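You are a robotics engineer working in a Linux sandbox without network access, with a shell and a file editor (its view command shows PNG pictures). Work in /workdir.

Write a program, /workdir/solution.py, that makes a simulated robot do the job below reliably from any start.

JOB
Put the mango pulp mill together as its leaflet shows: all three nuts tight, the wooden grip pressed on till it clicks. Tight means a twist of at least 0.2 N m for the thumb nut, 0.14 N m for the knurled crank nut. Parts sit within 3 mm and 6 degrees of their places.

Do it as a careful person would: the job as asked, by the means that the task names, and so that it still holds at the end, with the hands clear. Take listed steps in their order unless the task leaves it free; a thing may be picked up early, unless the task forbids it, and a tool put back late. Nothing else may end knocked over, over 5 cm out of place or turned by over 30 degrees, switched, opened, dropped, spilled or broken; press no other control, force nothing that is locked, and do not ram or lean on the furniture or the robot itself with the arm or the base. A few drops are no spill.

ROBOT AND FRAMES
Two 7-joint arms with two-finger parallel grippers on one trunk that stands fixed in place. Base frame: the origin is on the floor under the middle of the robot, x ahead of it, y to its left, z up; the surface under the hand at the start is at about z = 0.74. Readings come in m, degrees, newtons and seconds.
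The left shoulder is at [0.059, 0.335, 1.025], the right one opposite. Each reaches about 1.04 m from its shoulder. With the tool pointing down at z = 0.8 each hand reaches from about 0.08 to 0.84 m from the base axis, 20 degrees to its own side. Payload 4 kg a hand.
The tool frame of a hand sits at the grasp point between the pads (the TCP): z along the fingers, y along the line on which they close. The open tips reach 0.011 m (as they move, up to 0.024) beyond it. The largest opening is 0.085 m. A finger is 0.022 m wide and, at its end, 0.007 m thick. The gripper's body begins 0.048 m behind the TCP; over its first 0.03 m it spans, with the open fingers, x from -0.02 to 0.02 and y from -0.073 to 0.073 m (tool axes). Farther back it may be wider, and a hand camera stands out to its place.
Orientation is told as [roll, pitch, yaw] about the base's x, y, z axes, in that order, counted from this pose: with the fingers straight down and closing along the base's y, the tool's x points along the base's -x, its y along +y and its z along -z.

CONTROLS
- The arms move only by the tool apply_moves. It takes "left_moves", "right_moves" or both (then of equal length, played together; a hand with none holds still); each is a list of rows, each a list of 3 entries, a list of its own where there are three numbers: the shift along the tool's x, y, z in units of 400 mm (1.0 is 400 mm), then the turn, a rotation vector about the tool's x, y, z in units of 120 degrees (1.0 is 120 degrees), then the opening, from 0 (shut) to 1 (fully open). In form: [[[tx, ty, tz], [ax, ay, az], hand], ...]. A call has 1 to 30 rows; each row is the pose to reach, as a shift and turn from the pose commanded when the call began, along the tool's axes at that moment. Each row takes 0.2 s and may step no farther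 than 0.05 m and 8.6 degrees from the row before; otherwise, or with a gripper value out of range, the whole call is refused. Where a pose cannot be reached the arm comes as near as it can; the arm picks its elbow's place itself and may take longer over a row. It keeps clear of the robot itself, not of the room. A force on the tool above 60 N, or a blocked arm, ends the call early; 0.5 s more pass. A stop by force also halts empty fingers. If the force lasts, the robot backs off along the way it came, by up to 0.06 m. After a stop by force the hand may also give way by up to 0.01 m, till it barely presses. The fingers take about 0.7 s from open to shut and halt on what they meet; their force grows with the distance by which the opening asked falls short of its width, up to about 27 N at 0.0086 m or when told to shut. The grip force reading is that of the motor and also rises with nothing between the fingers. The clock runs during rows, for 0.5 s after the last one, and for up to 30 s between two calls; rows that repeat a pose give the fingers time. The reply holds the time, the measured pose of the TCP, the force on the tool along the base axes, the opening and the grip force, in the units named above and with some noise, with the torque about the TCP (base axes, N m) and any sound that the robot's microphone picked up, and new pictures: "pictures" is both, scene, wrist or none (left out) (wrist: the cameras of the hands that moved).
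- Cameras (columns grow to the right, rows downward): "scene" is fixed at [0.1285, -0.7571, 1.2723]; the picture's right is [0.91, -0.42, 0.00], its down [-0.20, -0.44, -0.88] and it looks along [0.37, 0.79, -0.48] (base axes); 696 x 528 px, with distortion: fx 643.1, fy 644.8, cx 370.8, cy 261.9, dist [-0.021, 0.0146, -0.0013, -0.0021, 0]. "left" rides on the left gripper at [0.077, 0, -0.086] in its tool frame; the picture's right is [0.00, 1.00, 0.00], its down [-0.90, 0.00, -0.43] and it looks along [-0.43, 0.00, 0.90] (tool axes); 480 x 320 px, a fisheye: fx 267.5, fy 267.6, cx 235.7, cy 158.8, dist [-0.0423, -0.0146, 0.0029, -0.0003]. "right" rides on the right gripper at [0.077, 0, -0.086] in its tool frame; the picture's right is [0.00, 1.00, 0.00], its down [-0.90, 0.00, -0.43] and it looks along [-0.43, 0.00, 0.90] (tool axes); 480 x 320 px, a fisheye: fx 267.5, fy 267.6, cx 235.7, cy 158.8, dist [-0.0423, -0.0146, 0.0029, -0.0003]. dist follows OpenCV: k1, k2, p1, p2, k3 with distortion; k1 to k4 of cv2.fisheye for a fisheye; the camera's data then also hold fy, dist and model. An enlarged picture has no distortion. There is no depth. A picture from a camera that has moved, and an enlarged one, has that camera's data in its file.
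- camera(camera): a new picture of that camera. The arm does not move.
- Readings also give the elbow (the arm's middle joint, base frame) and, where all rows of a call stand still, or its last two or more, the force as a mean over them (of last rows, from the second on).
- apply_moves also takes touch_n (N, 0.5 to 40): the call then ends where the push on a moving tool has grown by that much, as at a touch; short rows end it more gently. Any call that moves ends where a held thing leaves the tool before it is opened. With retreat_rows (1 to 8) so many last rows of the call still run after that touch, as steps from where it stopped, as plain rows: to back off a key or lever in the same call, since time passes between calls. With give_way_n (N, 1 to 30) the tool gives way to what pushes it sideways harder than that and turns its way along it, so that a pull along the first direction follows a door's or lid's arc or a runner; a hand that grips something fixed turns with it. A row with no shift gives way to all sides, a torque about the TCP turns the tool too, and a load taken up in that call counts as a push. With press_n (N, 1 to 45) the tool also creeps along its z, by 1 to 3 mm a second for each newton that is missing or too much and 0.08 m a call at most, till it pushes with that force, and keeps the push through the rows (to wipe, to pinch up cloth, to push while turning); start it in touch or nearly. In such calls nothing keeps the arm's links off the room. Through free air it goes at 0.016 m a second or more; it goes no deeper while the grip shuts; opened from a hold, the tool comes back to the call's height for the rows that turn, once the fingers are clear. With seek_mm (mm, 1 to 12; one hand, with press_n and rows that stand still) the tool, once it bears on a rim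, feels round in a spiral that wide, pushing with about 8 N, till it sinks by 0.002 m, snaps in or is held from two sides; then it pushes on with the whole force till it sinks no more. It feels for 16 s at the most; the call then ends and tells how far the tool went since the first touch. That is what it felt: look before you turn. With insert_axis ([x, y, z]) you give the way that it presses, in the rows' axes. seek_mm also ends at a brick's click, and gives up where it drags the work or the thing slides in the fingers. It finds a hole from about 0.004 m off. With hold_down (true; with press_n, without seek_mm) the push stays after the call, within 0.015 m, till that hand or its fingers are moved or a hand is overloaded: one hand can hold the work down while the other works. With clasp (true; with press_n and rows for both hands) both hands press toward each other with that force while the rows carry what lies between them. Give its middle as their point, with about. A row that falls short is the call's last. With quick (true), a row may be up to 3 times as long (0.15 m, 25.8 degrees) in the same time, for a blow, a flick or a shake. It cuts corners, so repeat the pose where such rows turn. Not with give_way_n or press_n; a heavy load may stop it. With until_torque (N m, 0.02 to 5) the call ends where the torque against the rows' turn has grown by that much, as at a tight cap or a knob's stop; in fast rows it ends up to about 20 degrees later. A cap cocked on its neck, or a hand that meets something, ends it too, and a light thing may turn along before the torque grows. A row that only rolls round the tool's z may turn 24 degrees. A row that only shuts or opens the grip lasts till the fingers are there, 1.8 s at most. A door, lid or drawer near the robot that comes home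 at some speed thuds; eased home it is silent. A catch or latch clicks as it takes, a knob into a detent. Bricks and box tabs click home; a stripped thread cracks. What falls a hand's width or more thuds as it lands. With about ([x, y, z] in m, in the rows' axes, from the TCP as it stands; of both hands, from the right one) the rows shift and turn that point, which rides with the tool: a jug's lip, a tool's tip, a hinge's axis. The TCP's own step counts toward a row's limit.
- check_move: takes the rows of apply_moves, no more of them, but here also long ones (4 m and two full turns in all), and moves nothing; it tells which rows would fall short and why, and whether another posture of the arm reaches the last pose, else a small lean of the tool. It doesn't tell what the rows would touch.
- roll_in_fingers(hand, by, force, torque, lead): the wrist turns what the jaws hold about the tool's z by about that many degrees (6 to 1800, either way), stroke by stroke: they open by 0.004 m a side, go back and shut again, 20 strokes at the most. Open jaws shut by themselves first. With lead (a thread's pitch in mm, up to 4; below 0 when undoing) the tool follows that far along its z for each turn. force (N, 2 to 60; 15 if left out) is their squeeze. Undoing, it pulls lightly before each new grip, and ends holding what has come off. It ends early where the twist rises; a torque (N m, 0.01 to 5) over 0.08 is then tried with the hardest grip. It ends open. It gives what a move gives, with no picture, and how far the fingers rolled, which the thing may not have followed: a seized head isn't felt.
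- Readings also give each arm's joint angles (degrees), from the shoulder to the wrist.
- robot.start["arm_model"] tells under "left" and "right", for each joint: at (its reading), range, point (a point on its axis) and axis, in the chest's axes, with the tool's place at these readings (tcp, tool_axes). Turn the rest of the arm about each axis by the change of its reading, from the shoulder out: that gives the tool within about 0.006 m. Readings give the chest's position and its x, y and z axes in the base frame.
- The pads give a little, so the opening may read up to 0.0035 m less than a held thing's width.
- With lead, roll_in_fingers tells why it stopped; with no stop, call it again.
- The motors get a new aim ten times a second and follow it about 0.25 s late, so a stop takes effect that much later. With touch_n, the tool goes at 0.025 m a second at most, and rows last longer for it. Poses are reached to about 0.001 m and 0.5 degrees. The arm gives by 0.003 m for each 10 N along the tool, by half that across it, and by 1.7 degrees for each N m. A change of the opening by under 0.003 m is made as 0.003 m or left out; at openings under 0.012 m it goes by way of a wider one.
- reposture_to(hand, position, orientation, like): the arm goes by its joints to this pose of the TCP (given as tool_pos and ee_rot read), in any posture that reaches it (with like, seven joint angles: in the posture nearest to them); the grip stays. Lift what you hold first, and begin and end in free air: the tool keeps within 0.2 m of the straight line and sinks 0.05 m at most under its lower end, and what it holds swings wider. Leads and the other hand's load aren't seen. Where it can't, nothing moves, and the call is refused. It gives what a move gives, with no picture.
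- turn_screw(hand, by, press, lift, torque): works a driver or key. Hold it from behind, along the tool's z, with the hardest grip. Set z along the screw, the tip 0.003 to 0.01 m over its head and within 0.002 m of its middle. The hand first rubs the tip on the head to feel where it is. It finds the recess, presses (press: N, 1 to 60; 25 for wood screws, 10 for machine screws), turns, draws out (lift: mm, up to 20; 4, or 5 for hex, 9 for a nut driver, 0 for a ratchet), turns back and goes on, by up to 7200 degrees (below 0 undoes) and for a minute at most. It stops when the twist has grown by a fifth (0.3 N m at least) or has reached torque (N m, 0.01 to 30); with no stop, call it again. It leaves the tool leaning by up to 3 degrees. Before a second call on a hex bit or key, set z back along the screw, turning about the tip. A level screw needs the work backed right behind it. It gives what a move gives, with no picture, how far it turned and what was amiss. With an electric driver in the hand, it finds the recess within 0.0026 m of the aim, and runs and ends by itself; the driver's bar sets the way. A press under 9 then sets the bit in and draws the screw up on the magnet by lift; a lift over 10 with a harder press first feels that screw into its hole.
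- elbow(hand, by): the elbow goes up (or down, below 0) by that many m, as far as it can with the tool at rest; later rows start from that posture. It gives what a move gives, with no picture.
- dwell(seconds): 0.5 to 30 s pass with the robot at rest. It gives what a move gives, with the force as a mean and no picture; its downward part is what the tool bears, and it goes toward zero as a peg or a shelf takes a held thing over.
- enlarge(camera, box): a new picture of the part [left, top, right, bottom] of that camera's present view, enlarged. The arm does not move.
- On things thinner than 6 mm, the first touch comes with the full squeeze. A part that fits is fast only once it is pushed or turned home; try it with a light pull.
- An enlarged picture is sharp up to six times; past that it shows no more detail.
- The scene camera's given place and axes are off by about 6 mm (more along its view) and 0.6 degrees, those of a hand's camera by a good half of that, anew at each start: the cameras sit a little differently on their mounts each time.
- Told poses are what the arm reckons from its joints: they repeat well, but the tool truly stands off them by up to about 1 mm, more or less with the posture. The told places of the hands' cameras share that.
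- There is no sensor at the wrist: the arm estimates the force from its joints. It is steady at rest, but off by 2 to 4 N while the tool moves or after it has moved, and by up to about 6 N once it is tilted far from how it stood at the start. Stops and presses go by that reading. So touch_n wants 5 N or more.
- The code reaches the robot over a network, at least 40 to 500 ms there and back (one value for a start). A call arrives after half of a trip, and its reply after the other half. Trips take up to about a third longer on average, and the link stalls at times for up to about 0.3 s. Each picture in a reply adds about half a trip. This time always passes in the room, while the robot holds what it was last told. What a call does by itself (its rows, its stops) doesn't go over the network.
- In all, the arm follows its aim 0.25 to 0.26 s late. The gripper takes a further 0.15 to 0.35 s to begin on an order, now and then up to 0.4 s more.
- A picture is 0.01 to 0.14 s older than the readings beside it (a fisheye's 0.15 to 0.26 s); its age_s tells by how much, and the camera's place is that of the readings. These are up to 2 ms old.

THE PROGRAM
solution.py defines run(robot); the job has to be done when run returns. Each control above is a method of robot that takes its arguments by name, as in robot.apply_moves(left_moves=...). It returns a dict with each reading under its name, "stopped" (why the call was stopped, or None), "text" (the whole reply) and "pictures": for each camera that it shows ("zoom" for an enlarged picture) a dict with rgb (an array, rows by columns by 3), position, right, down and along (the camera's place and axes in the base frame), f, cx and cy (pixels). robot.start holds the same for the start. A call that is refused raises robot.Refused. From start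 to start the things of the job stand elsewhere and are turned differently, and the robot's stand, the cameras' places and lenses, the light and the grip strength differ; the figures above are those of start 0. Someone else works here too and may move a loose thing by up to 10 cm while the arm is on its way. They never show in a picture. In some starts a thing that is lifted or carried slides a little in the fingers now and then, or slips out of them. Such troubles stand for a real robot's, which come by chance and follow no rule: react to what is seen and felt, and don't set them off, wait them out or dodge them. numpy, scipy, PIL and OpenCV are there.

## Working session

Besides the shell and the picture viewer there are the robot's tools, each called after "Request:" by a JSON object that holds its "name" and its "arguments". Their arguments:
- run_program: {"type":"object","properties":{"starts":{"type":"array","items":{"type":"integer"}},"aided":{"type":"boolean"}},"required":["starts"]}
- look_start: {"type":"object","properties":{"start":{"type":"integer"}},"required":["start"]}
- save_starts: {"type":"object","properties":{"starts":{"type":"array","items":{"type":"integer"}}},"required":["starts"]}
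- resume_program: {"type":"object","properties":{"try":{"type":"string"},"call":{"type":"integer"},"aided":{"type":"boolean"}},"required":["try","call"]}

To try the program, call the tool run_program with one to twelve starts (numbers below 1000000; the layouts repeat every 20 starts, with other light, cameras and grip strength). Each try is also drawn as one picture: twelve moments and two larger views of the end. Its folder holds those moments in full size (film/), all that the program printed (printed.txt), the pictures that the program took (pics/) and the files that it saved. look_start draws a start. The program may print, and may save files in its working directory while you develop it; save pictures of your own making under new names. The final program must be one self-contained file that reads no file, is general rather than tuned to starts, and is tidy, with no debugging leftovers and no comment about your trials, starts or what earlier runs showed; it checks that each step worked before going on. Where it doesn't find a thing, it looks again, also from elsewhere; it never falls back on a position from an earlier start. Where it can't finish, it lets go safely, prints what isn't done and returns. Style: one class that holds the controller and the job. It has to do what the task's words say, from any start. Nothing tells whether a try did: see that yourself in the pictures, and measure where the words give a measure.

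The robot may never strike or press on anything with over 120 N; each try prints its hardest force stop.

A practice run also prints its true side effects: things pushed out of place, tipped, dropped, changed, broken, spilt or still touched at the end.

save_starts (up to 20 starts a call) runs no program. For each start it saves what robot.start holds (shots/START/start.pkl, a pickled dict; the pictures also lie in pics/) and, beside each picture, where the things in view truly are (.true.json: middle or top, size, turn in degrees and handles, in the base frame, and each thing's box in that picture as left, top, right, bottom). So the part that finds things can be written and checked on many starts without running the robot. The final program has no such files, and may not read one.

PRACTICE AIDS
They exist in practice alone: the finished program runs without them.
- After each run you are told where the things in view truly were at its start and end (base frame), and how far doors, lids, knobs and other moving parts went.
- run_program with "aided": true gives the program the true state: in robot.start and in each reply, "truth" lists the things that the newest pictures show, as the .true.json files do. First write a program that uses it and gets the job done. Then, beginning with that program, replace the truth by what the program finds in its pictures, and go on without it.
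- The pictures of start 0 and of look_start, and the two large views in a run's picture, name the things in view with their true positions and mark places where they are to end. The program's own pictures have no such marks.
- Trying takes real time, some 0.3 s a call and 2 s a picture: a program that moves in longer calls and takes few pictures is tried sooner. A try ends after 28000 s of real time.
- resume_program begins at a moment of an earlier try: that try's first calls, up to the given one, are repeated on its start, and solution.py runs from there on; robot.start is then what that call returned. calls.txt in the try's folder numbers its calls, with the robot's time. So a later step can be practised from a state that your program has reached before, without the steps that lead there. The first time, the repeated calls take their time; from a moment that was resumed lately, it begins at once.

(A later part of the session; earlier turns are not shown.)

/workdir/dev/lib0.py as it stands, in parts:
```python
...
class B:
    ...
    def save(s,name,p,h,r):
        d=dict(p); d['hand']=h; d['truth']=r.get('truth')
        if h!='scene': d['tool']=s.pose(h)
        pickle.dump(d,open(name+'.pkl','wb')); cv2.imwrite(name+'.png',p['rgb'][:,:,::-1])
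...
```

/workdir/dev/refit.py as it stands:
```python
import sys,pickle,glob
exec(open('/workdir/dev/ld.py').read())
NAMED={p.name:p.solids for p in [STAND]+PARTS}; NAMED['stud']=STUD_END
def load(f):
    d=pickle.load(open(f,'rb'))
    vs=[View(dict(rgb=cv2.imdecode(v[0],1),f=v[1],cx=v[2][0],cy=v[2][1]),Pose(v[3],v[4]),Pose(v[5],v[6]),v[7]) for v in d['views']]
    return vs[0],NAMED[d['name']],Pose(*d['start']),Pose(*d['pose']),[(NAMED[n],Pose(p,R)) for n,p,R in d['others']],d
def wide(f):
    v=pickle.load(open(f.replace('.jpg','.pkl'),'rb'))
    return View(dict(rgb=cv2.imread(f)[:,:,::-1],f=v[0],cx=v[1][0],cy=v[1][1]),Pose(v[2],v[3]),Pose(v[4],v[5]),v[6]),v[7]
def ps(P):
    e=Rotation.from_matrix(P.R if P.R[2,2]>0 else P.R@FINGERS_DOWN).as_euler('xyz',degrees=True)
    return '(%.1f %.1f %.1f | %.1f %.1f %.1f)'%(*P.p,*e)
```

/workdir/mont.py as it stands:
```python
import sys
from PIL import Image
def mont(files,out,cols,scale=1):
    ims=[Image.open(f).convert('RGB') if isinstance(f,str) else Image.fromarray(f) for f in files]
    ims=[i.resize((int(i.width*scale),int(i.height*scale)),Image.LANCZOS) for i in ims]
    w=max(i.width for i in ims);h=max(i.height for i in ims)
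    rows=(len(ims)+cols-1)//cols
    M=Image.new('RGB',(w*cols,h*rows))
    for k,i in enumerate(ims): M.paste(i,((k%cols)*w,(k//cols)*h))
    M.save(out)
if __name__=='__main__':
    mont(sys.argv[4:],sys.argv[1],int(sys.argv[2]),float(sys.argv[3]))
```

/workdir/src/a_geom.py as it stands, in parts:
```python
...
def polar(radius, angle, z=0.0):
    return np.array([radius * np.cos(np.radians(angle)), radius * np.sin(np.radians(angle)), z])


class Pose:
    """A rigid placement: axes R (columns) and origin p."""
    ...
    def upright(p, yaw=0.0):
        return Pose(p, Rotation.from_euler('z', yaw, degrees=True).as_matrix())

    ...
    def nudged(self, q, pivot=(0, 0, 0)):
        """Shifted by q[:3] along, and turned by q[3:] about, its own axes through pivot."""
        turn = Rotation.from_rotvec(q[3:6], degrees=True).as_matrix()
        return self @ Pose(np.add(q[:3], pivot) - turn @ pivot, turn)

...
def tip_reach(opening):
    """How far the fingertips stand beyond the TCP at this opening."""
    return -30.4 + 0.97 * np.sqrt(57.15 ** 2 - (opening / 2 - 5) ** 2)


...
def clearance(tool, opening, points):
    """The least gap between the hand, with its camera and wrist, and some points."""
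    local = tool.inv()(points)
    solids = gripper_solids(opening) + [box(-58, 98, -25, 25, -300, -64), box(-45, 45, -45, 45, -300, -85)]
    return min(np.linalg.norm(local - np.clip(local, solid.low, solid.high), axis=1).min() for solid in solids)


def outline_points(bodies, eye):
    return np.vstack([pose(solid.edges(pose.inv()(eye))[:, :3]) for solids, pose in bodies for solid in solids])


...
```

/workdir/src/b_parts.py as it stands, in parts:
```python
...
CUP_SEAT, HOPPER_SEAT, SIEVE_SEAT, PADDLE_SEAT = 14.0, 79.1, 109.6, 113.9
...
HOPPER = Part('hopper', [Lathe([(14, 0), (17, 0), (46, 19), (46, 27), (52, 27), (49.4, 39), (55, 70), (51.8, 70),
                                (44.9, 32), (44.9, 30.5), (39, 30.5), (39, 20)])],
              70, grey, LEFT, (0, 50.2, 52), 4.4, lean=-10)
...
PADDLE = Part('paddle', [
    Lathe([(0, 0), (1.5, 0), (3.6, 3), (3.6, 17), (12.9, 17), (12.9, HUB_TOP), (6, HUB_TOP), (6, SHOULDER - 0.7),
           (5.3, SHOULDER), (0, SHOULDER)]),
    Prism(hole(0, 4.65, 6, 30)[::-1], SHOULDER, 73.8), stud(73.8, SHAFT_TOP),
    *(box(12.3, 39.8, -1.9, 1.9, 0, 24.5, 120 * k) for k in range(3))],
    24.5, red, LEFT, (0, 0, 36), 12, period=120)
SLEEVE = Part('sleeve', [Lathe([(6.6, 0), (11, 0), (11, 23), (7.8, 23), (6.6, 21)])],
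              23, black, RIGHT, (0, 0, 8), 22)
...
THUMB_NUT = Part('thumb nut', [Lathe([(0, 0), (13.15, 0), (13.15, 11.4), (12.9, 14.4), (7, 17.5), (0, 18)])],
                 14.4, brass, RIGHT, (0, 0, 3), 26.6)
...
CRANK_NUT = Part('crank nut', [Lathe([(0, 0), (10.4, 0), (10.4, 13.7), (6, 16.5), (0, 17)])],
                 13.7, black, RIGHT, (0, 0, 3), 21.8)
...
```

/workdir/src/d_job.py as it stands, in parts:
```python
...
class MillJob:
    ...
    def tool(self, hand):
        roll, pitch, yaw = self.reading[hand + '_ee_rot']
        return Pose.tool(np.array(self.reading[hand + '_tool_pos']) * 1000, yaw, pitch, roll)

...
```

```bash
cd /workdir; grep -h "^DROP\|^ERR\|!!!" runs/018_start{20,25,26,34,37}/log.txt | cut -c1-170; echo; grep -v "^   J\|^  FIT" runs/018_start19/log.txt | sed 's/ F \[.*\] Mz [^ ]* w [^ ]*//' | cut -c1-150 | head -110
```

```text
DROP sleeve h 68 pitch 25 [([-14.0, 11.0, 15.0], -89.0, 0)]
DROP thumb nut h 69 pitch 25 [([-29.0, 10.0, 13.0], -47.0, 0), ([-3.0, -70.0, 13.0], -92.0, 0)]
DROP thumb nut h 81 pitch -35 [([27.0, -15.0, 13.0], -60.0, 0), ([-26.0, 80.0, 13.0], -47.0, 0)]
DROP crank nut h 83 pitch -35 [([34.0, -6.0, 15.0], -105.0, 86)]
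DROP grip h 82 pitch -35 [([-4.0, 4.0, 17.0], -114.0, 80)]
DROP crank h 72 pitch 10 [([1.0, -8.0, 19.0], -92.0, 0)]
DROP bridge h 98 pitch 0 [([-1.0, 0.0, 32.0], -92.0, 0)]
DROP paddle h 96 pitch 25 [([-19.0, -20.0, 47.0], -93.0, 0)]
DROP sieve h 59 pitch 0 [([0.0, 1.0, 12.0], -89.0, 0)]
DROP cup h 109 pitch 25 [([-16.0, -18.0, 33.0], -89.0, 0)]
DROP hopper h 55 pitch 10 [([10.0, -42.0, 39.0], -94.0, 0)]
DROP sleeve h 95 pitch 0 [([9.0, 12.0, 15.0], -93.0, 0)]
DROP thumb nut h 97 pitch 45 [([-30.0, 10.0, 13.0], -68.0, 0), ([-1.0, -70.0, 13.0], -91.0, 0)]
DROP thumb nut h 55 pitch -35 [([14.0, -7.0, 13.0], -97.0, 0), ([-29.0, 80.0, 13.0], -68.0, 0)]
DROP crank nut h 65 pitch 0 [([2.0, 7.0, 12.0], -95.0, 0)]
DROP grip h 96 pitch 0 [([33.0, 22.0, 17.0], -65.0, 80)]
DROP crank h 100 pitch 10 [([3.0, -3.0, 19.0], -97.0, 0)]
DROP bridge h 67 pitch 0 [([-2.0, -0.0, 32.0], -92.0, 0)]
DROP paddle h 52 pitch 45 [([-45.0, -20.0, 51.0], -100.0, 10)]
DROP sieve h 96 pitch 0 [([-1.0, -2.0, 12.0], -87.0, 0)]
DROP cup h 99 pitch 0 [([-2.0, -1.0, 33.0], -94.0, 0)]
DROP hopper h 52 pitch 10 [([13.0, -48.0, 39.0], -89.0, 0)]
DROP sleeve h 102 pitch 0 [([0.0, -1.0, 15.0], -85.0, 0)]
DROP thumb nut h 67 pitch 25 [([-11.0, 7.0, 13.0], -79.0, 0), ([5.0, 71.0, 13.0], -93.0, 0)]
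DROP thumb nut h 89 pitch 0 [([0.0, -0.0, 13.0], -87.0, 0), ([-16.0, -64.0, 13.0], -79.0, 0)]
DROP crank nut h 60 pitch 25 [([-8.0, 8.0, 12.0], -90.0, 0)]
DROP grip h 109 pitch 45 [([5.0, -2.0, 17.0], -120.0, 80)]
DROP crank h 55 pitch 10 [([3.0, -10.0, 19.0], -92.0, 0)]
DROP bridge h 97 pitch 10 [([0.0, -6.0, 32.0], -93.0, 0)]
DROP paddle h 84 pitch 0 [([-4.0, -10.0, 47.0], -102.0, 0)]
DROP sieve h 58 pitch 0 [([-1.0, 2.0, 12.0], -88.0, 0)]
DROP cup h 72 pitch 25 [([-15.0, -18.0, 33.0], -90.0, 0)]
DROP hopper h 105 pitch 10 [([-3.0, -37.0, 44.0], -92.0, 29)]
DROP sleeve h 61 pitch 25 [([-19.0, 9.0, 15.0], -96.0, 0)]
DROP thumb nut h 100 pitch 0 [([-1.0, -2.0, 13.0], -103.0, 0), ([2.0, -70.0, 13.0], -89.0, 0)]
DROP thumb nut h 56 pitch 45 [([-22.0, 24.0, 13.0], -105.0, 0), ([-4.0, 68.0, 13.0], -103.0, 0)]
DROP crank nut h 72 pitch -35 [([12.0, -6.0, 12.0], -97.0, 0)]
DROP grip h 105 pitch 0 [([-1.0, -2.0, 21.0], -99.0, 0)]
DROP crank h 75 pitch 0 [([-1.0, -14.0, 19.0], -89.0, 0)]
DROP bridge h 73 pitch 10 [([2.0, -4.0, 32.0], -89.0, 0)]
DROP paddle h 103 pitch 45 [([-37.0, -19.0, 52.0], -92.0, 10)]
DROP sieve h 54 pitch 0 [([0.0, -3.0, 12.0], -88.0, 0)]
DROP cup h 76 pitch -35 [([22.0, 22.0, 33.0], -90.0, 0)]
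DROP hopper h 90 pitch 10 [([12.0, -43.0, 39.0], -93.0, 0)]
DROP sleeve h 68 pitch 25 [([-17.0, 12.0, 15.0], -94.0, 0)]
DROP thumb nut h 69 pitch 25 [([-5.0, 6.0, 13.0], -94.0, 0), ([10.0, 70.0, 13.0], -99.0, 0)]
DROP thumb nut h 81 pitch -35 [([2.0, -18.0, 13.0], -63.0, 0), ([-16.0, -64.0, 13.0], -94.0, 0)]
DROP crank nut h 83 pitch -35 [([0.0, -11.0, 12.0], -106.0, 0)]
DROP grip h 82 pitch -35 [([14.0, -9.0, 21.0], -87.0, 0)]
DROP crank h 72 pitch 10 [([-0.0, -5.0, 19.0], -99.0, 0)]
DROP bridge h 98 pitch 0 [([-2.0, 1.0, 32.0], -101.0, 0)]
DROP paddle h 96 pitch 25 [([-26.0, -21.0, 47.0], -93.0, 0)]
DROP sieve h 59 pitch 0 [([0.0, 0.0, 12.0], -92.0, 0)]
DROP cup h 109 pitch 25 [([-18.0, -19.0, 33.0], -88.0, 0)]
ERR hopper the hopper slipped out of the hand

  #1 t2 r apply  (399.6 -340.2 1069.7 | 0.1 -0.3 -15.2) j67 78 157 el 94 -390 1440
FORK 350 24 0
  #2 t8 l apply  (427.1 301.2 1055.2 | 0.1 0.0 -160.0) j67 76 -24 el 123 330 1441
  #3 t11 l apply  (400.6 339.9 1070.3 | -0.1 0.1 -96.0) j67 78 -82 el 94 332 1444
  #4 t13 l apply  (385.5 280.3 1065.4 | 0.2 -37.0 -95.7) j67 88 -52 el 139 349 1438
  #5 t15 l apply  (368.7 221.5 1059.8 | 0.0 -75.0 -95.7) j67 101 -26 el 248 409 1393
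  #6 t16 l apply  (363.5 161.0 993.5 | -0.1 -75.0 -95.6) j67 89 -16 el 295 401 1367
  #7 t18 l apply  (359.3 116.8 974.4 | -0.4 -75.0 -95.5) j67 84 -13 el 312 384 1358
  #8 t19 l apply  (357.3 91.8 974.3 | -0.2 -75.0 -95.7) j67 82 -13 el 313 367 1359
  #10 t21 l apply  (368.7 221.8 1059.8 | -0.0 -74.8 -95.7) j67 101 -26 el 247 408 1393
  #11 t24 l apply  (400.9 339.8 1070.4 | 0.3 0.0 -95.5) j67 78 -82 el 92 332 1444
FORK 350 24 1
  #12 t25 l apply  (399.4 339.8 1069.2 | -0.4 -0.1 -96.0) j67 78 -81 el 94 332 1444
  #13 t27 l apply  (385.2 281.2 1065.0 | 0.5 -37.0 -95.7) j67 88 -52 el 138 349 1438
  #14 t28 l elbow {'by': 0.2} (385.0 281.2 1065.2 | 0.4 -36.9 -95.8) j67 88 -52 el 138 349 1438 left hand out of reach, approached as far as the arm c
  #15 t30 l apply  (370.1 220.6 1060.4 | -1.3 -75.2 -94.6) j67 101 -26 el 250 408 1392
  #16 t31 l elbow {'by': 0.2} (370.1 220.7 1060.4 | -1.2 -75.1 -94.7) j67 101 -26 el 249 408 1392 left hand out of reach, approached as far as the arm
  #17 t32 l apply  (363.6 161.0 993.2 | -0.2 -75.1 -95.4) j67 89 -16 el 295 401 1366
  #18 t33 l elbow {'by': 0.2} (363.7 161.5 993.4 | 0.0 -74.9 -95.5) j67 89 -16 el 294 400 1367 left hand out of reach, approached as far as the arm ca
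  #19 t34 l apply  (358.9 117.1 974.2 | -0.2 -75.0 -96.0) j67 84 -13 el 314 379 1357
  #20 t35 l elbow {'by': 0.2} (359.1 117.2 974.6 | 0.1 -75.0 -96.2) j67 84 -13 el 313 379 1357 left hand out of reach, approached as far as the arm ca
  #21 t36 l apply  (357.1 90.8 973.6 | 0.1 -75.0 -95.7) j67 82 -13 el 314 365 1359
  #22 t37 l elbow {'by': 0.2} (357.1 91.3 973.6 | 0.1 -75.0 -95.6) j67 82 -13 el 314 366 1359 left hand out of reach, approached as far as the arm can
  #24 t39 l apply  (369.2 221.7 1059.9 | 0.1 -74.9 -95.7) j67 101 -26 el 248 408 1393
  #25 t42 l apply  (401.5 339.2 1069.9 | 0.4 -0.4 -95.7) j67 78 -81 el 92 332 1444
FORK 370 -42 1
  #26 t43 l apply  (399.4 340.3 1069.6 | -0.2 0.2 -95.2) j67 78 -82 el 93 332 1444
  #27 t45 l apply  (393.7 248.4 1065.1 | -0.3 -36.9 -94.2) j67 85 -57 el 135 343 1439
  #28 t46 l elbow {'by': 0.2} (393.5 247.7 1065.4 | -0.2 -36.9 -94.3) j67 85 -58 el 135 343 1439 left hand out of reach, approached as far as the arm 
  #29 t48 l apply  (386.4 156.0 1060.3 | 0.4 -75.0 -95.1) j67 94 -30 el 247 382 1398
  #30 t49 l elbow {'by': 0.2} (386.6 155.8 1059.8 | -0.6 -75.2 -94.2) j67 94 -30 el 248 382 1398 left hand out of reach, approached as far as the arm 
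  #31 t50 l apply  (381.3 95.1 994.1 | 0.7 -75.1 -95.1) j67 83 -19 el 299 368 1369
  #32 t51 l elbow {'by': 0.2} (381.3 95.4 994.5 | 0.9 -75.0 -95.2) j67 83 -19 el 298 368 1370 left hand out of reach, approached as far as the arm can
  #33 t52 l apply  (377.2 50.7 972.5 | -0.3 -74.9 -94.5) j67 79 -15 el 319 342 1356
  #34 t53 l elbow {'by': 0.2} (377.4 51.0 972.8 | -0.2 -74.9 -94.6) j67 79 -15 el 319 342 1356 left hand out of reach, approached as far as the arm ca
  #35 t55 l apply  (375.7 25.7 975.0 | -0.1 -75.0 -94.8) j67 77 -16 el 317 329 1358
  #36 t56 l elbow {'by': 0.2} (375.9 26.2 974.5 | -0.2 -75.0 -94.6) j67 77 -16 el 317 329 1358 left hand out of reach, approached as far as the arm ca
  #38 t58 l apply  (385.7 156.1 1060.4 | -0.1 -74.8 -94.6) j67 94 -30 el 246 381 1399
  #39 t61 l apply  (400.2 339.6 1069.5 | 0.2 -0.1 -94.4) j67 78 -83 el 92 332 1444
FORK 420 68 1
  #40 t62 l apply  (399.8 340.1 1068.8 | 0.1 -0.1 -87.3) j67 78 -90 el 92 332 1444
  #41 t64 l apply  (405.3 303.0 1065.0 | -0.3 -37.1 -86.3) j67 86 -56 el 141 352 1437
  #42 t65 l elbow {'by': 0.2} (405.2 302.9 1065.1 | -0.3 -37.1 -86.3) j67 86 -56 el 141 352 1437 left hand out of reach, approached as far as the arm 
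  #43 t67 l apply  (409.2 266.3 1060.7 | -0.4 -74.8 -86.8) j67 102 -28 el 252 428 1386
  #44 t68 l elbow {'by': 0.2} (409.0 266.2 1060.7 | -0.4 -74.7 -86.8) j67 102 -28 el 252 427 1386 left hand out of reach, approached as far as the arm
  #45 t69 l apply  (412.4 205.0 993.6 | 0.7 -75.2 -87.6) j67 92 -18 el 299 419 1359
  #46 t70 l elbow {'by': 0.2} (412.4 205.5 993.6 | 0.8 -75.1 -87.6) j67 92 -18 el 298 419 1360 left hand out of reach, approached as far as the arm ca
  #47 t71 l apply  (414.8 160.8 973.8 | 0.7 -75.2 -87.5) j67 86 -15 el 316 402 1351
  #48 t72 l elbow {'by': 0.2} (415.3 160.9 974.1 | 0.8 -75.1 -87.6) j67 86 -15 el 315 402 1351 left hand out of reach, approached as far as the arm ca
  #49 t74 l apply  (416.1 136.2 973.8 | -1.2 -75.1 -85.9) j67 84 -16 el 317 389 1353
  #50 t74 l elbow {'by': 0.2} (416.1 136.2 973.9 | -1.2 -75.1 -85.8) j67 84 -16 el 317 389 1353 left hand out of reach, approached as far as the arm c
  #52 t76 l apply  (408.5 266.0 1060.2 | -0.9 -74.8 -85.9) j67 102 -28 el 251 428 1387
  #53 t79 l apply  (400.7 339.2 1070.9 | 0.5 -0.3 -87.1) j67 78 -90 el 91 332 1444
FORK 520 -35 1
  #54 t81 l apply  (399.9 340.0 1068.9 | -0.2 0.2 -70.6) j67 78 -107 el 94 331 1444
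  #55 t83 l apply  (427.6 246.6 1065.4 | -0.1 -36.8 -71.2) j67 71 -75 el 95 337 1444
  #56 t84 l elbow {'by': 0.2} (427.4 246.6 1065.2 | -0.2 -36.8 -71.2) j67 71 -75 el 95 337 1444 left hand out of reach, approached as far as the arm c
  #57 t86 l apply  (455.3 152.7 1060.1 | 0.7 -75.0 -71.6) j67 82 -30 el 218 366 1413
  #58 t87 l elbow {'by': 0.2} (455.2 152.6 1059.9 | 0.7 -75.0 -71.6) j67 82 -30 el 218 366 1413 left hand out of reach, approached as far as the arm c
  #59 t88 l apply  (475.0 94.8 994.2 | 0.6 -75.0 -71.6) j67 77 -17 el 292 347 1376
  #60 t89 l elbow {'by': 0.2} (475.4 95.1 994.1 | 0.6 -75.0 -71.6) j67 77 -17 el 292 347 1376 left hand out of reach, approached as far as the arm can
  #61 t90 l apply  (490.0 52.4 974.6 | -0.9 -75.2 -70.1) j67 74 -15 el 316 324 1358
  #62 t91 l elbow {'by': 0.2} (489.8 52.7 974.7 | -0.8 -75.2 -70.1) j67 74 -15 el 316 324 1359 left hand out of reach, approached as far as the arm ca
  #63 t93 l apply  (498.2 29.9 973.2 | 0.6 -75.0 -71.5) j67 72 -16 el 318 310 1357
  #64 t94 l elbow {'by': 0.2} (498.0 29.8 973.7 | 0.9 -75.0 -71.8) j67 72 -16 el 317 310 1357 left hand out of reach, approached as far as the arm can
  #66 t95 l apply  (454.6 152.9 1060.3 | -0.2 -75.0 -70.8) j67 82 -30 el 218 366 1413
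  #67 t98 l apply  (400.5 339.8 1070.1 | -0.2 0.0 -70.9) j67 78 -106 el 94 331 1444
  #68 t104 l apply  (399.9 339.7 1070.2 | -0.2 0.1 89.3) j67 78 93 el 91 337 1444
  #69 t108 l apply  (400.1 339.8 1069.6 | 0.4 0.0 15.1) j67 78 166 el 93 339 1444
TILT -180 30 cam [431.13, -419.9, 875.32]
  #70 t113 r apply  (419.7 -420.0 899.9 | -0.2 -0.4 -179.7) j67 49 5 el 188 -408 1418
  #71 t116 r apply  (408.9 -419.8 836.9 | 0.0 27.6 179.9) j67 -12 23 el 175 -453 1411 right hand out of reach, approached as far as the arm can: row 6
  #72 t118 r apply {'touch_n': 7} (411.0 -421.1 819.8 | 0.0 28.0 -179.7) j67 -60 98 el 162 -695 1209 right hand out of reach, approached as far as the
ERR the right arm cannot reach its goal
TILT -180 38 cam [412.19, -419.9, 875.56]
  #73 t120 r apply  (420.3 -419.9 900.2 | -0.2 0.1 179.9) j67 -78 135 el 204 -643 1267
  #74 t122 r apply  (409.0 -420.9 845.5 | 0.2 29.2 180.0) j67 -52 98 el 135 -667 1265 right hand out of reach, approached as far as the arm can: row 6
  #75 t123 r apply {'touch_n': 7} (409.9 -421.0 842.5 | -0.2 29.5 179.7) j67 -53 97 el 137 -674 1255 right hand out of reach, approached as far as the
ERR the right arm cannot reach its goal
TILT -180 45 cam [395.73, -419.9, 873.59]
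  #76 t125 r apply  (420.3 -420.3 900.5 | -0.1 -0.3 180.0) j67 -77 136 el 203 -636 1276
  #77 t127 r apply  (409.1 -420.6 852.3 | 0.1 29.9 -179.8) j67 -50 98 el 125 -662 1276 right hand out of reach, approached as far as the arm can: row 
  #78 t128 r apply {'touch_n': 7} (411.1 -421.5 849.8 | 0.1 29.8 -179.8) j67 -50 98 el 128 -663 1273 right hand out of reach, approached as far as the
ERR the right arm cannot reach its goal
TILT -180 52 cam [379.63, -419.9, 869.64]
  #79 t130 r apply  (419.9 -420.4 900.3 | -0.2 0.1 -179.9) j67 -76 137 el 199 -634 1281
  #80 t132 r apply  (408.6 -420.4 857.0 | -0.1 29.9 -179.9) j67 -48 99 el 118 -655 1286 right hand out of reach, approached as far as the arm can: row
  #81 t133 r apply {'touch_n': 7} (410.4 -420.9 854.3 | -0.1 30.6 -179.9) j67 -48 97 el 121 -659 1280 right hand out of reach, approached as far as th
ERR the right arm cannot reach its goal
TILT 0 -50 cam [284.8, -420.1, 752.54]
  #82 t141 r apply  (420.0 -420.1 897.9 | 0.0 1.8 -9.0) j67 53 162 el 187 -467 1402
  #83 t142 r apply  (420.3 -420.8 900.2 | -0.1 -0.1 0.3) j67 53 167 el 176 -486 1398
  #84 t145 r apply  (408.7 -420.2 857.1 | 0.1 -28.8 0.1) j67 -12 158 el 161 -403 1427 right hand out of reach, approached as far as the arm can: row 6
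  #85 t146 r apply {'touch_n': 7} (409.9 -421.0 855.1 | 0.4 -29.2 -0.1) j67 -11 173 el 158 -424 1423 right hand out of reach, approached as far as the
ERR the right arm cannot reach its goal
TILT 0 -56 cam [284.23, -420.1, 738.34]
  #86 t148 r apply  (419.2 -419.6 900.1 | 0.2 0.0 -0.3) j67 53 166 el 176 -489 1397
  #87 t150 r apply  (410.3 -420.1 860.3 | -0.2 -29.3 0.2) j67 -11 161 el 157 -405 1427 right hand out of reach, approached as far as the arm can: row 
ERR the right arm cannot reach its goal
TILT 0 -62 cam [285.15, -420.1, 724.15]
  #88 t152 r apply  (418.9 -419.9 901.0 | 0.0 0.0 -0.1) j67 54 162 el 175 -503 1391
  #89 t156 r apply  (409.6 -419.9 861.5 | 0.2 -29.8 -0.3) j67 -11 173 el 149 -420 1426 right hand out of reach, approached as far as the arm can: row 
ERR the right arm cannot reach its goal
```

```bash
cd /workdir && cat runs/019_start9/log.txt | sed 's/stand 51.0 //; s/ el .* [0-9]*$//' | cut -c1-230
```

```text
REL start crank 107.0 paddle -25.0 nut -173.0 sieve -29.0 crank-paddle 12.0 nut-paddle -148.0
  #260 t1010 r apply  (518.2 8.4 957.1 | 0.1 0.0 -110.3) F [-0.7, 1.4, 0.7] Mz -0.07 w 33.1 j67 75 26
  #261 t1011 r apply  (518.2 8.5 957.3 | 0.1 0.0 -110.3) F [-0.7, 1.8, 1.0] Mz -0.05 w 21.6 j67 75 26
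REL gripped crank 108.0 paddle -23.0 nut -171.0 sieve -29.0 crank-paddle 11.0 nut-paddle -148.0
  #263 t1013 r apply  (519.4 8.0 957.5 | 0.0 0.1 -90.5) F [4.4, 2.2, -0.9] Mz -0.15 w 21.6 j67 76 44
REL ccw 20 crank 116.0 paddle -16.0 nut -157.0 sieve -29.0 crank-paddle 12.0 nut-paddle -141.0
  #265 t1016 r apply  (519.4 8.1 957.4 | 0.1 0.3 -70.5) F [3.3, 0.4, 0.2] Mz -0.2 w 21.6 j67 76 62
REL ccw 40 crank 113.0 paddle -18.0 nut -137.0 sieve -29.0 crank-paddle 11.0 nut-paddle -119.0
  #267 t1018 r apply  (518.9 8.3 957.6 | 0.2 0.0 -50.4) F [1.8, -0.3, 1.4] Mz -0.14 w 21.6 j67 77 79
REL ccw 60 crank 110.0 paddle -21.0 nut -117.0 sieve -29.0 crank-paddle 11.0 nut-paddle -96.0
  #269 t1020 r apply  (519.5 8.6 957.5 | 0.3 0.3 -30.0) F [3.2, 1.2, -0.3] Mz -0.13 w 21.6 j67 78 98
REL ccw 80 crank 108.0 paddle -21.0 nut -97.0 sieve -30.0 crank-paddle 9.0 nut-paddle -76.0
  #271 t1022 r apply  (519.2 9.5 957.8 | 0.3 -0.1 -10.0) F [5.0, 2.3, 1.1] Mz 0.0 w 21.6 j67 79 116
REL ccw 100 crank 108.0 paddle -20.0 nut -77.0 sieve -30.0 crank-paddle 8.0 nut-paddle -57.0
  #273 t1024 r apply  (519.0 9.3 957.8 | 0.3 0.0 -17.2) F [5.0, 1.7, 0.9] Mz -0.09 w 21.6 j67 78 109
REL cw crank 108.0 paddle -20.0 nut -84.0 sieve -30.0 crank-paddle 8.0 nut-paddle -64.0
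  #275 t1026 r apply  (518.9 9.1 957.9 | 0.3 0.0 -24.2) F [3.0, 0.5, 1.1] Mz -0.17 w 21.6 j67 78 103
REL cw crank 108.0 paddle -21.0 nut -91.0 sieve -30.0 crank-paddle 9.0 nut-paddle -70.0
  FIT103 paddle (518.8 9.0 853.9 | -0.6 0.5 98.9) d [0.32, -0.35, 0.0] sup 0.70 n 233
SEEN paddle 98.92
  #278 t1030 l apply {'touch_n': 7} (497.6 73.8 945.1 | 0.2 -75.5 -71.5) F [0.2, 1.3, -0.6] Mz 0.3 w 10.4 j67 73 -10 el 346 364 1332 stopped in row 7 (left hand): TOUCH
REL pressed crank 108.0 paddle -21.0 nut -91.0 sieve -30.0 crank-paddle 9.0 nut-paddle -70.0
  #280 t1032 r apply  (518.6 8.5 957.7 | 0.3 -0.3 -39.1) F [-1.6, -0.6, 0.5] Mz 0.04 w 21.6 j67 77 89
REL cw loaded crank 106.0 paddle -22.0 nut -106.0 sieve -30.0 crank-paddle 8.0 nut-paddle -84.0
  #282 t1034 r apply  (518.6 8.6 957.9 | 0.0 -0.5 -54.1) F [-3.4, -1.3, 0.2] Mz 0.2 w 21.6 j67 77 76
REL cw loaded crank 105.0 paddle -25.0 nut -121.0 sieve -30.0 crank-paddle 10.0 nut-paddle -96.0
  #284 t1037 r apply  (518.1 8.4 957.9 | -0.1 -0.6 -68.8) F [-3.8, -2.4, -0.3] Mz 0.21 w 21.6 j67 77 63
REL cw loaded crank 102.0 paddle -28.0 nut -134.0 sieve -30.0 crank-paddle 10.0 nut-paddle -106.0
  #286 t1039 r apply  (517.1 8.8 958.0 | -0.2 0.0 -83.5) F [-3.2, 0.3, 0.0] Mz 0.28 w 21.6 j67 76 50
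REL cw loaded crank 101.0 paddle -30.0 nut -139.0 sieve -30.0 crank-paddle 11.0 nut-paddle -109.0
  #288 t1070 r roll_ {'by': 400, 'lead': 1.0, 'torque': 0.25} (517.1 10.6 958.3 | 0.3 0.0 -130.2) F [0.4, 0.9, -1.3] Mz -0.05 w 32.8 j67 75 8 el 295 -197 1348 fingers rolled: 288.0 strokes: 4 stopped: the twist at the wrist rose t
REL tight crank 106.0 paddle -26.0 nut -179.0 sieve -29.0 crank-paddle 12.0 nut-paddle -153.0
  #290 t1072 l apply  (497.0 73.1 949.0 | -1.0 -75.1 -70.4) F [-0.3, 1.0, -1.9] Mz 0.22 w 10.4 j67 72 -11
REL released crank 107.0 paddle -24.0 nut -178.0 sieve -29.0 crank-paddle 11.0 nut-paddle -154.0
  FIT104 paddle (519.8 9.8 853.9 | -0.7 -0.4 98.6) d [-0.1, 0.01, 0.0] sup 0.33 n 167
SEEN paddle 108.92
  #293 t1085 r roll_ {'by': 400, 'lead': 1.0, 'torque': 0.25} (517.1 10.2 958.2 | 0.4 0.0 -142.0) F [0.1, -0.6, -0.8] Mz -0.03 w 32.8 j67 75 -3 el 290 -192 1349 fingers rolled: 2.0 strokes: 2 stopped: the twist at the wrist rose t
REL tight again crank 107.0 paddle -24.0 nut 172.0 sieve -29.0 crank-paddle 11.0 nut-paddle -164.0
  #295 t1088 r apply  (517.4 8.1 956.1 | 0.1 0.0 -110.0) F [0.0, -0.7, 0.5] Mz -0.05 w 32.8 j67 75 26
  #296 t1090 r apply  (517.5 8.1 956.3 | 0.1 0.0 -110.0) F [-0.1, -0.6, 0.4] Mz -0.06 w 21.6 j67 75 26
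REL gripped crank 108.0 paddle -24.0 nut 172.0 sieve -29.0 crank-paddle 12.0 nut-paddle -164.0
  #298 t1092 r apply  (519.3 8.3 956.4 | 0.3 0.2 -90.5) F [2.8, 0.7, 0.4] Mz -0.19 w 21.6 j67 75 44
REL ccw 20 crank 117.0 paddle -14.0 nut -168.0 sieve -29.0 crank-paddle 11.0 nut-paddle -154.0
  #300 t1094 r apply  (519.4 8.3 956.5 | 0.3 0.1 -70.1) F [2.9, 1.7, -0.3] Mz -0.13 w 21.6 j67 76 62
REL ccw 40 crank 115.0 paddle -17.0 nut -148.0 sieve -29.0 crank-paddle 12.0 nut-paddle -131.0
  #302 t1096 r apply  (518.5 8.3 956.4 | 0.4 0.3 -49.9) F [3.3, 1.4, 0.2] Mz -0.21 w 21.6 j67 76 80
REL ccw 60 crank 110.0 paddle -21.0 nut -128.0 sieve -29.0 crank-paddle 11.0 nut-paddle -107.0
  #304 t1099 r apply  (518.8 8.7 956.4 | 0.3 0.2 -30.0) F [3.4, 0.7, -0.6] Mz -0.33 w 21.6 j67 78 98
REL ccw 80 crank 111.0 paddle -20.0 nut -108.0 sieve -29.0 crank-paddle 11.0 nut-paddle -88.0
  #306 t1100 r apply  (518.6 8.6 956.4 | 0.2 0.4 -35.6) F [3.2, 0.6, -0.3] Mz -0.05 w 21.6 j67 77 93
REL cw crank 106.0 paddle -25.0 nut -113.0 sieve -29.0 crank-paddle 11.0 nut-paddle -88.0
  #308 t1102 r apply  (517.8 9.0 956.7 | 0.2 0.2 -41.6) F [2.6, 1.7, 0.2] Mz 0.13 w 21.6 j67 77 87
REL cw crank 105.0 paddle -26.0 nut -116.0 sieve -29.0 crank-paddle 11.0 nut-paddle -90.0
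  FIT105 paddle (518.5 9.4 853.9 | -1.0 0.0 93.6) d [0.61, -1.03, 0.0] sup 0.65 n 192
SEEN paddle 93.65
  #311 t1106 l apply {'touch_n': 5} (497.2 74.1 945.5 | 0.0 -75.3 -71.2) F [0.5, 1.1, -0.8] Mz 0.44 w 10.8 j67 72 -10 el 344 363 1333 stopped in row 6 (left hand): TOUCH
REL pressed crank 106.0 paddle -25.0 nut -116.0 sieve -29.0 crank-paddle 11.0 nut-paddle -91.0
  #313 t1118 r roll_ {'by': 400, 'lead': 1.0, 'torque': 0.25} (517.3 9.4 956.7 | 0.0 0.4 -63.2) F [1.6, -0.2, -0.4] Mz 0.05 w 32.0 j67 76 68 el 321 -227 1338 fingers rolled: 11.0 strokes: 2 stopped: the twist at the wrist rose to 
REL tight crank 107.0 paddle -24.0 nut -127.0 sieve -29.0 crank-paddle 11.0 nut-paddle -103.0
  #315 t1120 l apply  (496.9 73.7 949.4 | -1.2 -74.9 -70.0) F [0.4, 1.6, -1.9] Mz 0.13 w 10.4 j67 72 -12
REL released crank 107.0 paddle -24.0 nut -127.0 sieve -29.0 crank-paddle 11.0 nut-paddle -103.0
  FIT106 paddle (518.0 10.0 853.9 | -0.8 0.5 97.1) d [0.09, -0.19, 0.0] sup 0.56 n 147
SEEN paddle 97.15
  #318 t1138 r roll_ {'by': 400, 'lead': 1.0, 'torque': 0.25} (517.3 8.6 956.6 | 0.3 0.4 -68.9) F [0.8, 1.5, 0.2] Mz -0.01 w 32.0 j67 75 63 el 317 -225 1341 fingers rolled: 54.0 strokes: 2 stopped: the twist at the wrist rose to t
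REL tight again crank 107.0 paddle -24.0 nut -178.0 sieve -29.0 crank-paddle 11.0 nut-paddle -154.0
```

```bash
cd /workdir && python3 -c "
from PIL import Image
i=Image.open('runs/017_start9/film.png'); print(i.size); w,h=i.size
i.crop((0,int(h*0.55),w,h)).save('v/a.png')"; grep -h "out of reach\|leant" runs/017_start*/log.txt | cut -c1-260 | head -12; grep -c "out of reach" runs/017_start*/log.txt; awk '/^TAKE crank nut/{c++} c==1' runs/017_start19/log.txt | grep "#" | head -8 | cut -c1-250
```

```text
(1280, 1000)
  #212 t708 r apply  (278.1 -270.5 771.8 | -0.3 0.2 -35.0) F [0.0, 0.5, 0.2] Mz 0.22 w 41.6 j7 35 right hand out of reach, approached as far as the arm can: row 1 (row 1: joint 4 at its end (1 is at the shoulder); short by 0.004 m and 1.0 degrees)
  #214 t710 r apply  (278.0 -270.5 771.8 | -0.3 0.2 -35.0) F [0.0, 0.5, 0.1] Mz 0.2 w 41.6 j7 35 right hand out of reach, approached as far as the arm can: row 1 (row 1: joint 4 at its end (1 is at the shoulder); short by 0.004 m and 1.0 degrees)
  #216 t712 r apply  (278.3 -270.7 773.0 | -0.3 0.2 -35.0) F [0.4, 1.0, -0.2] Mz 0.14 w 41.6 j7 35 right hand out of reach, approached as far as the arm can: row 1 (row 1: joint 4 at its end (1 is at the shoulder); short by 0.005 m and 1.0 degrees)
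  #229 t738 l apply  (368.4 203.1 1019.2 | 2.5 -73.4 -97.0) F [0.0, -0.2, 1.1] Mz -0.27 w 30.8 j7 -37 the left upper arm leant on something, up to 110 N hardest press of base, trunk or arm so far: 107 N stops so far: 1 stopped in row 4 (left hand): the arm was
  #231 t742 l apply  (365.6 183.5 978.6 | 4.4 -73.1 -99.7) F [0.4, -0.8, 1.1] Mz -0.34 w 30.8 j7 -30 the left upper arm leant on something, up to 73 N hardest press of base, trunk or arm so far: 107 N stops so far: 2 stopped in row 7 (left hand): the arm was b
  #288 t801 l apply  (395.2 321.0 1077.4 | 1.8 -8.6 31.9) F [-0.1, 0.6, 2.1] Mz -0.05 w 30.8 j7 94 the left upper arm leant on something, up to 145 N hardest press of base, trunk or arm so far: 142 N stops so far: 3 stopped in row 15 (left hand): the arm was b
  #282 t921 r apply  (707.4 -192.1 1034.5 | -0.1 -0.1 -24.4) F [0.8, 0.2, 0.1] Mz -0.01 w 41.6 j7 143 right hand out of reach, approached as far as the arm can: row 6 (row 6: joint 4 at its end (1 is at the shoulder); short by 0.033 m and 2.0 degrees)
  #252 t783 r apply  (683.3 -68.5 1003.0 | -0.1 -0.1 -32.0) F [-1.7, 0.1, 0.3] Mz 0.03 w 42.5 j7 125 right hand out of reach, approached as far as the arm can: row 8 (row 8: joint 4 at its end (1 is at the shoulder); short by 0.007 m and 0.0 degrees)
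runs/017_start1/log.txt:0
runs/017_start10/log.txt:0
runs/017_start13/log.txt:0
runs/017_start16/log.txt:0
runs/017_start18/log.txt:0
runs/017_start19/log.txt:3
runs/017_start2/log.txt:0
runs/017_start3/log.txt:0
runs/017_start4/log.txt:0
runs/017_start7/log.txt:1
runs/017_start8/log.txt:1
runs/017_start9/log.txt:0
  #206 t697 r apply  (289.9 -221.4 995.8 | 0.0 -0.2 -75.5) F [1.6, 2.4, 0.4] Mz -0.09 w 41.6 j7 80
  #207 t700 r apply  (277.3 -270.4 994.0 | 0.1 0.1 -34.8) F [0.2, 2.3, -0.3] Mz 0.13 w 41.6 j7 130
  #208 t702 r apply  (276.0 -272.2 805.9 | -0.3 -0.2 -34.8) F [1.0, 0.8, 1.0] Mz 0.19 w 41.6 j7 119
  #210 t705 r apply  (276.2 -271.0 790.6 | -0.2 0.1 -35.1) F [0.4, 1.1, 2.1] Mz 0.18 w 41.6 j7 58
  #211 t707 r apply {'touch_n': 9} (277.9 -270.4 771.7 | -0.3 0.2 -35.0) F [0.0, 0.6, 0.2] Mz 0.19 w 41.6 j7 35
  #212 t708 r apply  (278.1 -270.5 771.8 | -0.3 0.2 -35.0) F [0.0, 0.5, 0.2] Mz 0.22 w 41.6 j7 35 right hand out of reach, approached as far as the arm can: row 1 (row 1: joint 4 at its end (1 is at the shoulder); short by 0.004 m and 1.0 degrees)
  #213 t709 r apply  (278.0 -270.5 771.8 | -0.3 0.2 -35.0) F [0.1, 0.6, 0.2] Mz 0.2 w 41.6 j7 35
  #214 t710 r apply  (278.0 -270.5 771.8 | -0.3 0.2 -35.0) F [0.0, 0.5, 0.1] Mz 0.2 w 41.6 j7 35 right hand out of reach, approached as far as the arm can: row 1 (row 1: joint 4 at its end (1 is at the shoulder); short by 0.004 m and 1.0 degrees)
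```

View /workdir/v/a.png

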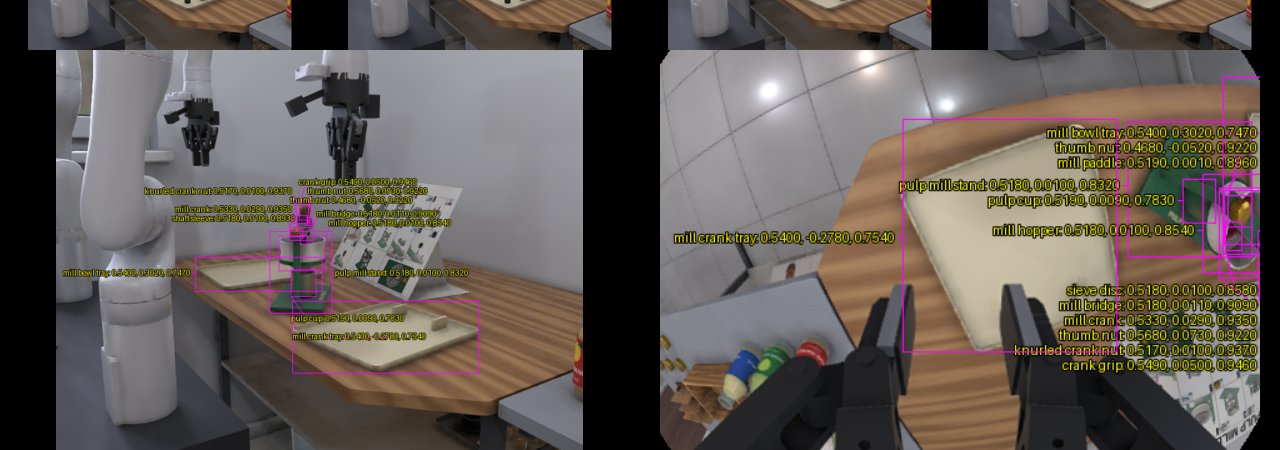

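```bash
cd /workdir && grep " l apply" runs/017_start19/log.txt | awk '{print $1,$5,$6,$7,$9,$10,$11,$NF}' | grep -v touch | awk 'NR>22' | head -48 | tr '\n' ';'; echo; grep "^   J" runs/018_start19/log.txt | head -5; python3 - <<'E'
import pickle
d=pickle.load(open('/workdir/shots/19/start.pkl','rb'))
for h in ('left',):
    m=d['arm_model'][h]; print(m)
print({k:v for k,v in d.items() if 'joint' in k or 'elbow' in k or 'chest' in k or 'tool_pos' in k})
E
```

```text
#47 (319.8 68.3 895.5 -12.4 0.5 33.8) 76;#48 (319.2 68.6 985.4 -12.4 0.4 33.8) 91;#51 (311.3 324.9 968.0 -0.1 0.0 35.2) 147;#52 (311.0 325.5 805.6 0.2 -0.2 35.2) 104;#54 (312.2 325.4 790.7 0.1 0.3 34.7) 102;#56 (312.1 324.2 774.0 0.1 -0.1 35.2) 96;#57 (311.8 324.3 971.8 0.2 0.0 35.2) 147;#58 (348.0 23.2 973.1 -0.2 -0.4 34.1) 77;#59 (348.9 22.6 940.0 0.0 0.0 34.0) 75;#62 (348.8 22.7 892.0 0.1 0.0 34.1) 72;#64 (348.9 22.8 880.1 0.1 0.0 34.1) 71;#65 (349.1 23.1 970.5 0.1 0.0 34.1) 78;#68 (441.0 212.7 966.9 0.0 0.1 35.0) 107;#69 (441.2 211.2 874.5 0.0 0.0 35.0) 100;#71 (441.4 211.4 860.5 0.0 0.0 35.0) 98;#73 (442.0 212.9 804.4 0.0 0.0 35.0) 94;#74 (442.1 212.7 1002.9 0.0 0.0 35.0) 109;#75 (349.4 23.5 1002.5 -0.3 -0.1 84.7) 34;#76 (349.4 23.9 958.5 0.3 0.2 84.7) 32;#79 (349.8 24.1 931.7 0.4 -0.6 84.7) 30;#81 (350.2 22.9 913.4 -0.3 -0.6 85.2) 28;#82 (349.7 22.9 983.4 -0.3 -0.6 85.2) 32;#84 (400.5 339.9 1069.0 0.1 0.2 15.1) 127;#226 (400.4 340.3 1069.8 0.1 -0.2 -145.1) -39;#227 (399.4 339.9 1069.6 0.3 0.1 -95.1) -88;#228 (368.0 220.7 1060.8 -1.4 -75.1 -94.4) -45;#229 (368.4 203.1 1019.2 2.5 -73.4 -97.0) one;#230 (368.4 203.1 1019.3 2.5 -73.3 -97.0) 1;#231 (365.6 183.5 978.6 4.4 -73.1 -99.7) one;#286 (365.6 183.6 994.0 4.4 -73.0 -99.7) 2;#287 (386.8 280.3 1040.5 1.5 -27.7 108.1) 2;#288 (395.2 321.0 1077.4 1.8 -8.6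 31.9) one;
   J [-9.7, 10.9, 14.5, 102.9, -34.2, 87.9, -52.0]
   J [-21.3, 28.8, 11.0, 115.5, -54.1, 100.9, -25.9]
   J [-15.6, 35.6, 7.7, 123.7, -60.9, 89.0, -16.5]
   J [-10.8, 37.7, 5.0, 127.2, -67.3, 83.5, -13.4]
   J [-7.0, 37.3, 4.6, 128.5, -71.2, 82.0, -13.0]
{'at': [-3.78, 28.8, -35.66, 80.72, 16.85, 75.67, 147.42], 'range': [[-175.0, 175.0], [-126.0, 126.0], [-175.0, 175.0], [2.0, 145.0], [-175.0, 175.0], [-117.0, 117.0], [-175.0, 175.0]], 'point': [[0.06, 0.33, -0.1284], [0.0596, 0.3354, 0.0], [0.1604, 0.3484, 0.1844], [0.2586, 0.3497, 0.3705], [0.4259, 0.2354, 0.3212], [0.5123, 0.1799, 0.2952], [0.5126, 0.1796, 0.1278]], 'axis': [[0.0, 0.0, -1.0], [-0.066, 0.9978, 0.0], [0.4808, 0.0318, 0.8763], [0.4561, 0.8444, -0.2809], [0.8166, -0.5226, -0.2451], [0.5391, 0.8422, 0.0002], [0.0021, -0.0011, -1.0]], 'slides': [False, False, False, False, False, False, False], 'tcp': [0.5129, 0.1794, -0.0143], 'tool_axes': [[-1.0, 0.0008, -0.0021], [0.0008, 1.0, -0.0011], [0.0021, -0.0011, -1.0]]}
{'left_tool_pos': [0.5129, 0.1794, 1.0105], 'left_joint angles': [-3.8, 28.8, -35.7, 80.7, 16.9, 75.7, 147.4], 'left_elbow': [0.259, 0.3498, 1.3949], 'right_tool_pos': [0.4946, -0.2252, 1.0629], 'right_joint angles': [-21.4, 28.8, -57.7, 79.0, 24.1, 85.1, 145.0], 'right_elbow': [0.241, -0.41, 1.396], 'chest position': [-0.0001, -0.0, 1.0248], 'chest axes': [[1.0, 0.0, 0.0], [0.0, 1.0, 0.0], [0.0, 0.0, 1.0]]}
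```

```bash
cd /workdir && cat > /tmp/a.py <<'E'
exec(open('/workdir/dev/refit.py').read())
def dense(solids,pose):
    P=[]
    for e in ([0,0,1e5],[1e5,0,3e4],[-1e5,0,3e4],[0,1e5,3e4],[0,-1e5,3e4]): P.append(outline_points([(solids,pose)],np.array(e,float)))
    return np.vstack(P)
U=lambda z,x=0:Pose.upright((x,0,z))
bridge=np.array([(x,y,z) for x in np.arange(-95,96,1.) for y in(-14,14) for z in(165,169,173)])
obs={'bridge':bridge,'nuts':np.vstack([dense(THUMB_NUT.solids,U(173,x)) for x in(-80,80)]),'hopper':dense(HOPPER.solids,U(HOPPER_SEAT)),'sleeve':dense(SLEEVE.solids,U(140.4)),'cnut':dense(CRANK_NUT.solids,U(189)),'hub':dense(PADDLE.solids[:1],U(PADDLE_SEAT))}
for r,z,t in [(27,132,30),(27,130,30),(25,131,35),(29,131,22),(31,131,15),(24,133,40),(26,133,38)]:
    out=[]
    for az in range(30,91,10):
        T=Pose.tool(polar(r,az,z),az,t).nudged([0,0,-tip_reach(0),0,0,0])
        c={k:clearance(T,0,v) for k,v in obs.items()}; k=min(('bridge','nuts'),key=c.get); out.append('%d:%.1f%s'%(az,c[k],k[0]))
    print(r,z,t,*out,{k:round(c[k],1) for k in('hopper','sleeve','cnut','hub')})
print(tip_reach(0),tip_reach(10))
E
python3 /tmp/a.py; python3 mont.py v/a.png 6 0.6 runs/018_start20/k_{3,4}_{far,near}.jpg runs/018_start25/k_{4,7}_near.jpg runs/018_start26/k_{4,10}_near.jpg runs/018_start34/k_7_near.jpg runs/017_start18/fit09{2,4}.jpg runs/018_start20/k_4_wide.jpg
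```

```text
27 132 30 30:0.0b 40:0.0b 50:0.0b 60:2.4b 70:8.1b 80:13.5b 90:15.8b {'hopper': np.float64(0.2), 'sleeve': np.float64(6.1), 'cnut': np.float64(23.7), 'hub': np.float64(3.4)}
27 130 30 30:0.0b 40:0.0b 50:0.0b 60:1.8b 70:7.9b 80:13.4b 90:16.8b {'hopper': np.float64(0.0), 'sleeve': np.float64(7.1), 'cnut': np.float64(24.0), 'hub': np.float64(3.3)}
25 131 35 30:0.0b 40:0.0b 50:0.0b 60:2.9b 70:9.1b 80:14.7b 90:16.5b {'hopper': np.float64(0.0), 'sleeve': np.float64(4.9), 'cnut': np.float64(26.6), 'hub': np.float64(2.0)}
29 131 22 30:0.0b 40:0.0b 50:0.0b 60:0.2b 70:4.8b 80:10.0b 90:14.6b {'hopper': np.float64(1.6), 'sleeve': np.float64(8.2), 'cnut': np.float64(18.3), 'hub': np.float64(4.7)}
31 131 15 30:0.0b 40:0.0b 50:0.0b 60:0.0b 70:2.2b 80:7.3b 90:11.8b {'hopper': np.float64(2.6), 'sleeve': np.float64(9.8), 'cnut': np.float64(14.0), 'hub': np.float64(6.3)}
24 133 40 30:0.0b 40:0.0b 50:0.0b 60:5.0b 70:11.4b 80:14.7b 90:16.2b {'hopper': np.float64(0.0), 'sleeve': np.float64(3.3), 'cnut': np.float64(30.0), 'hub': np.float64(1.4)}
26 133 38 30:0.0b 40:0.0b 50:0.0b 60:5.7b 70:12.1b 80:15.6b 90:17.2b {'hopper': np.float64(0.0), 'sleeve': np.float64(5.1), 'cnut': np.float64(30.1), 'hub': np.float64(3.2)}
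24.822931470993097 25.0355
```

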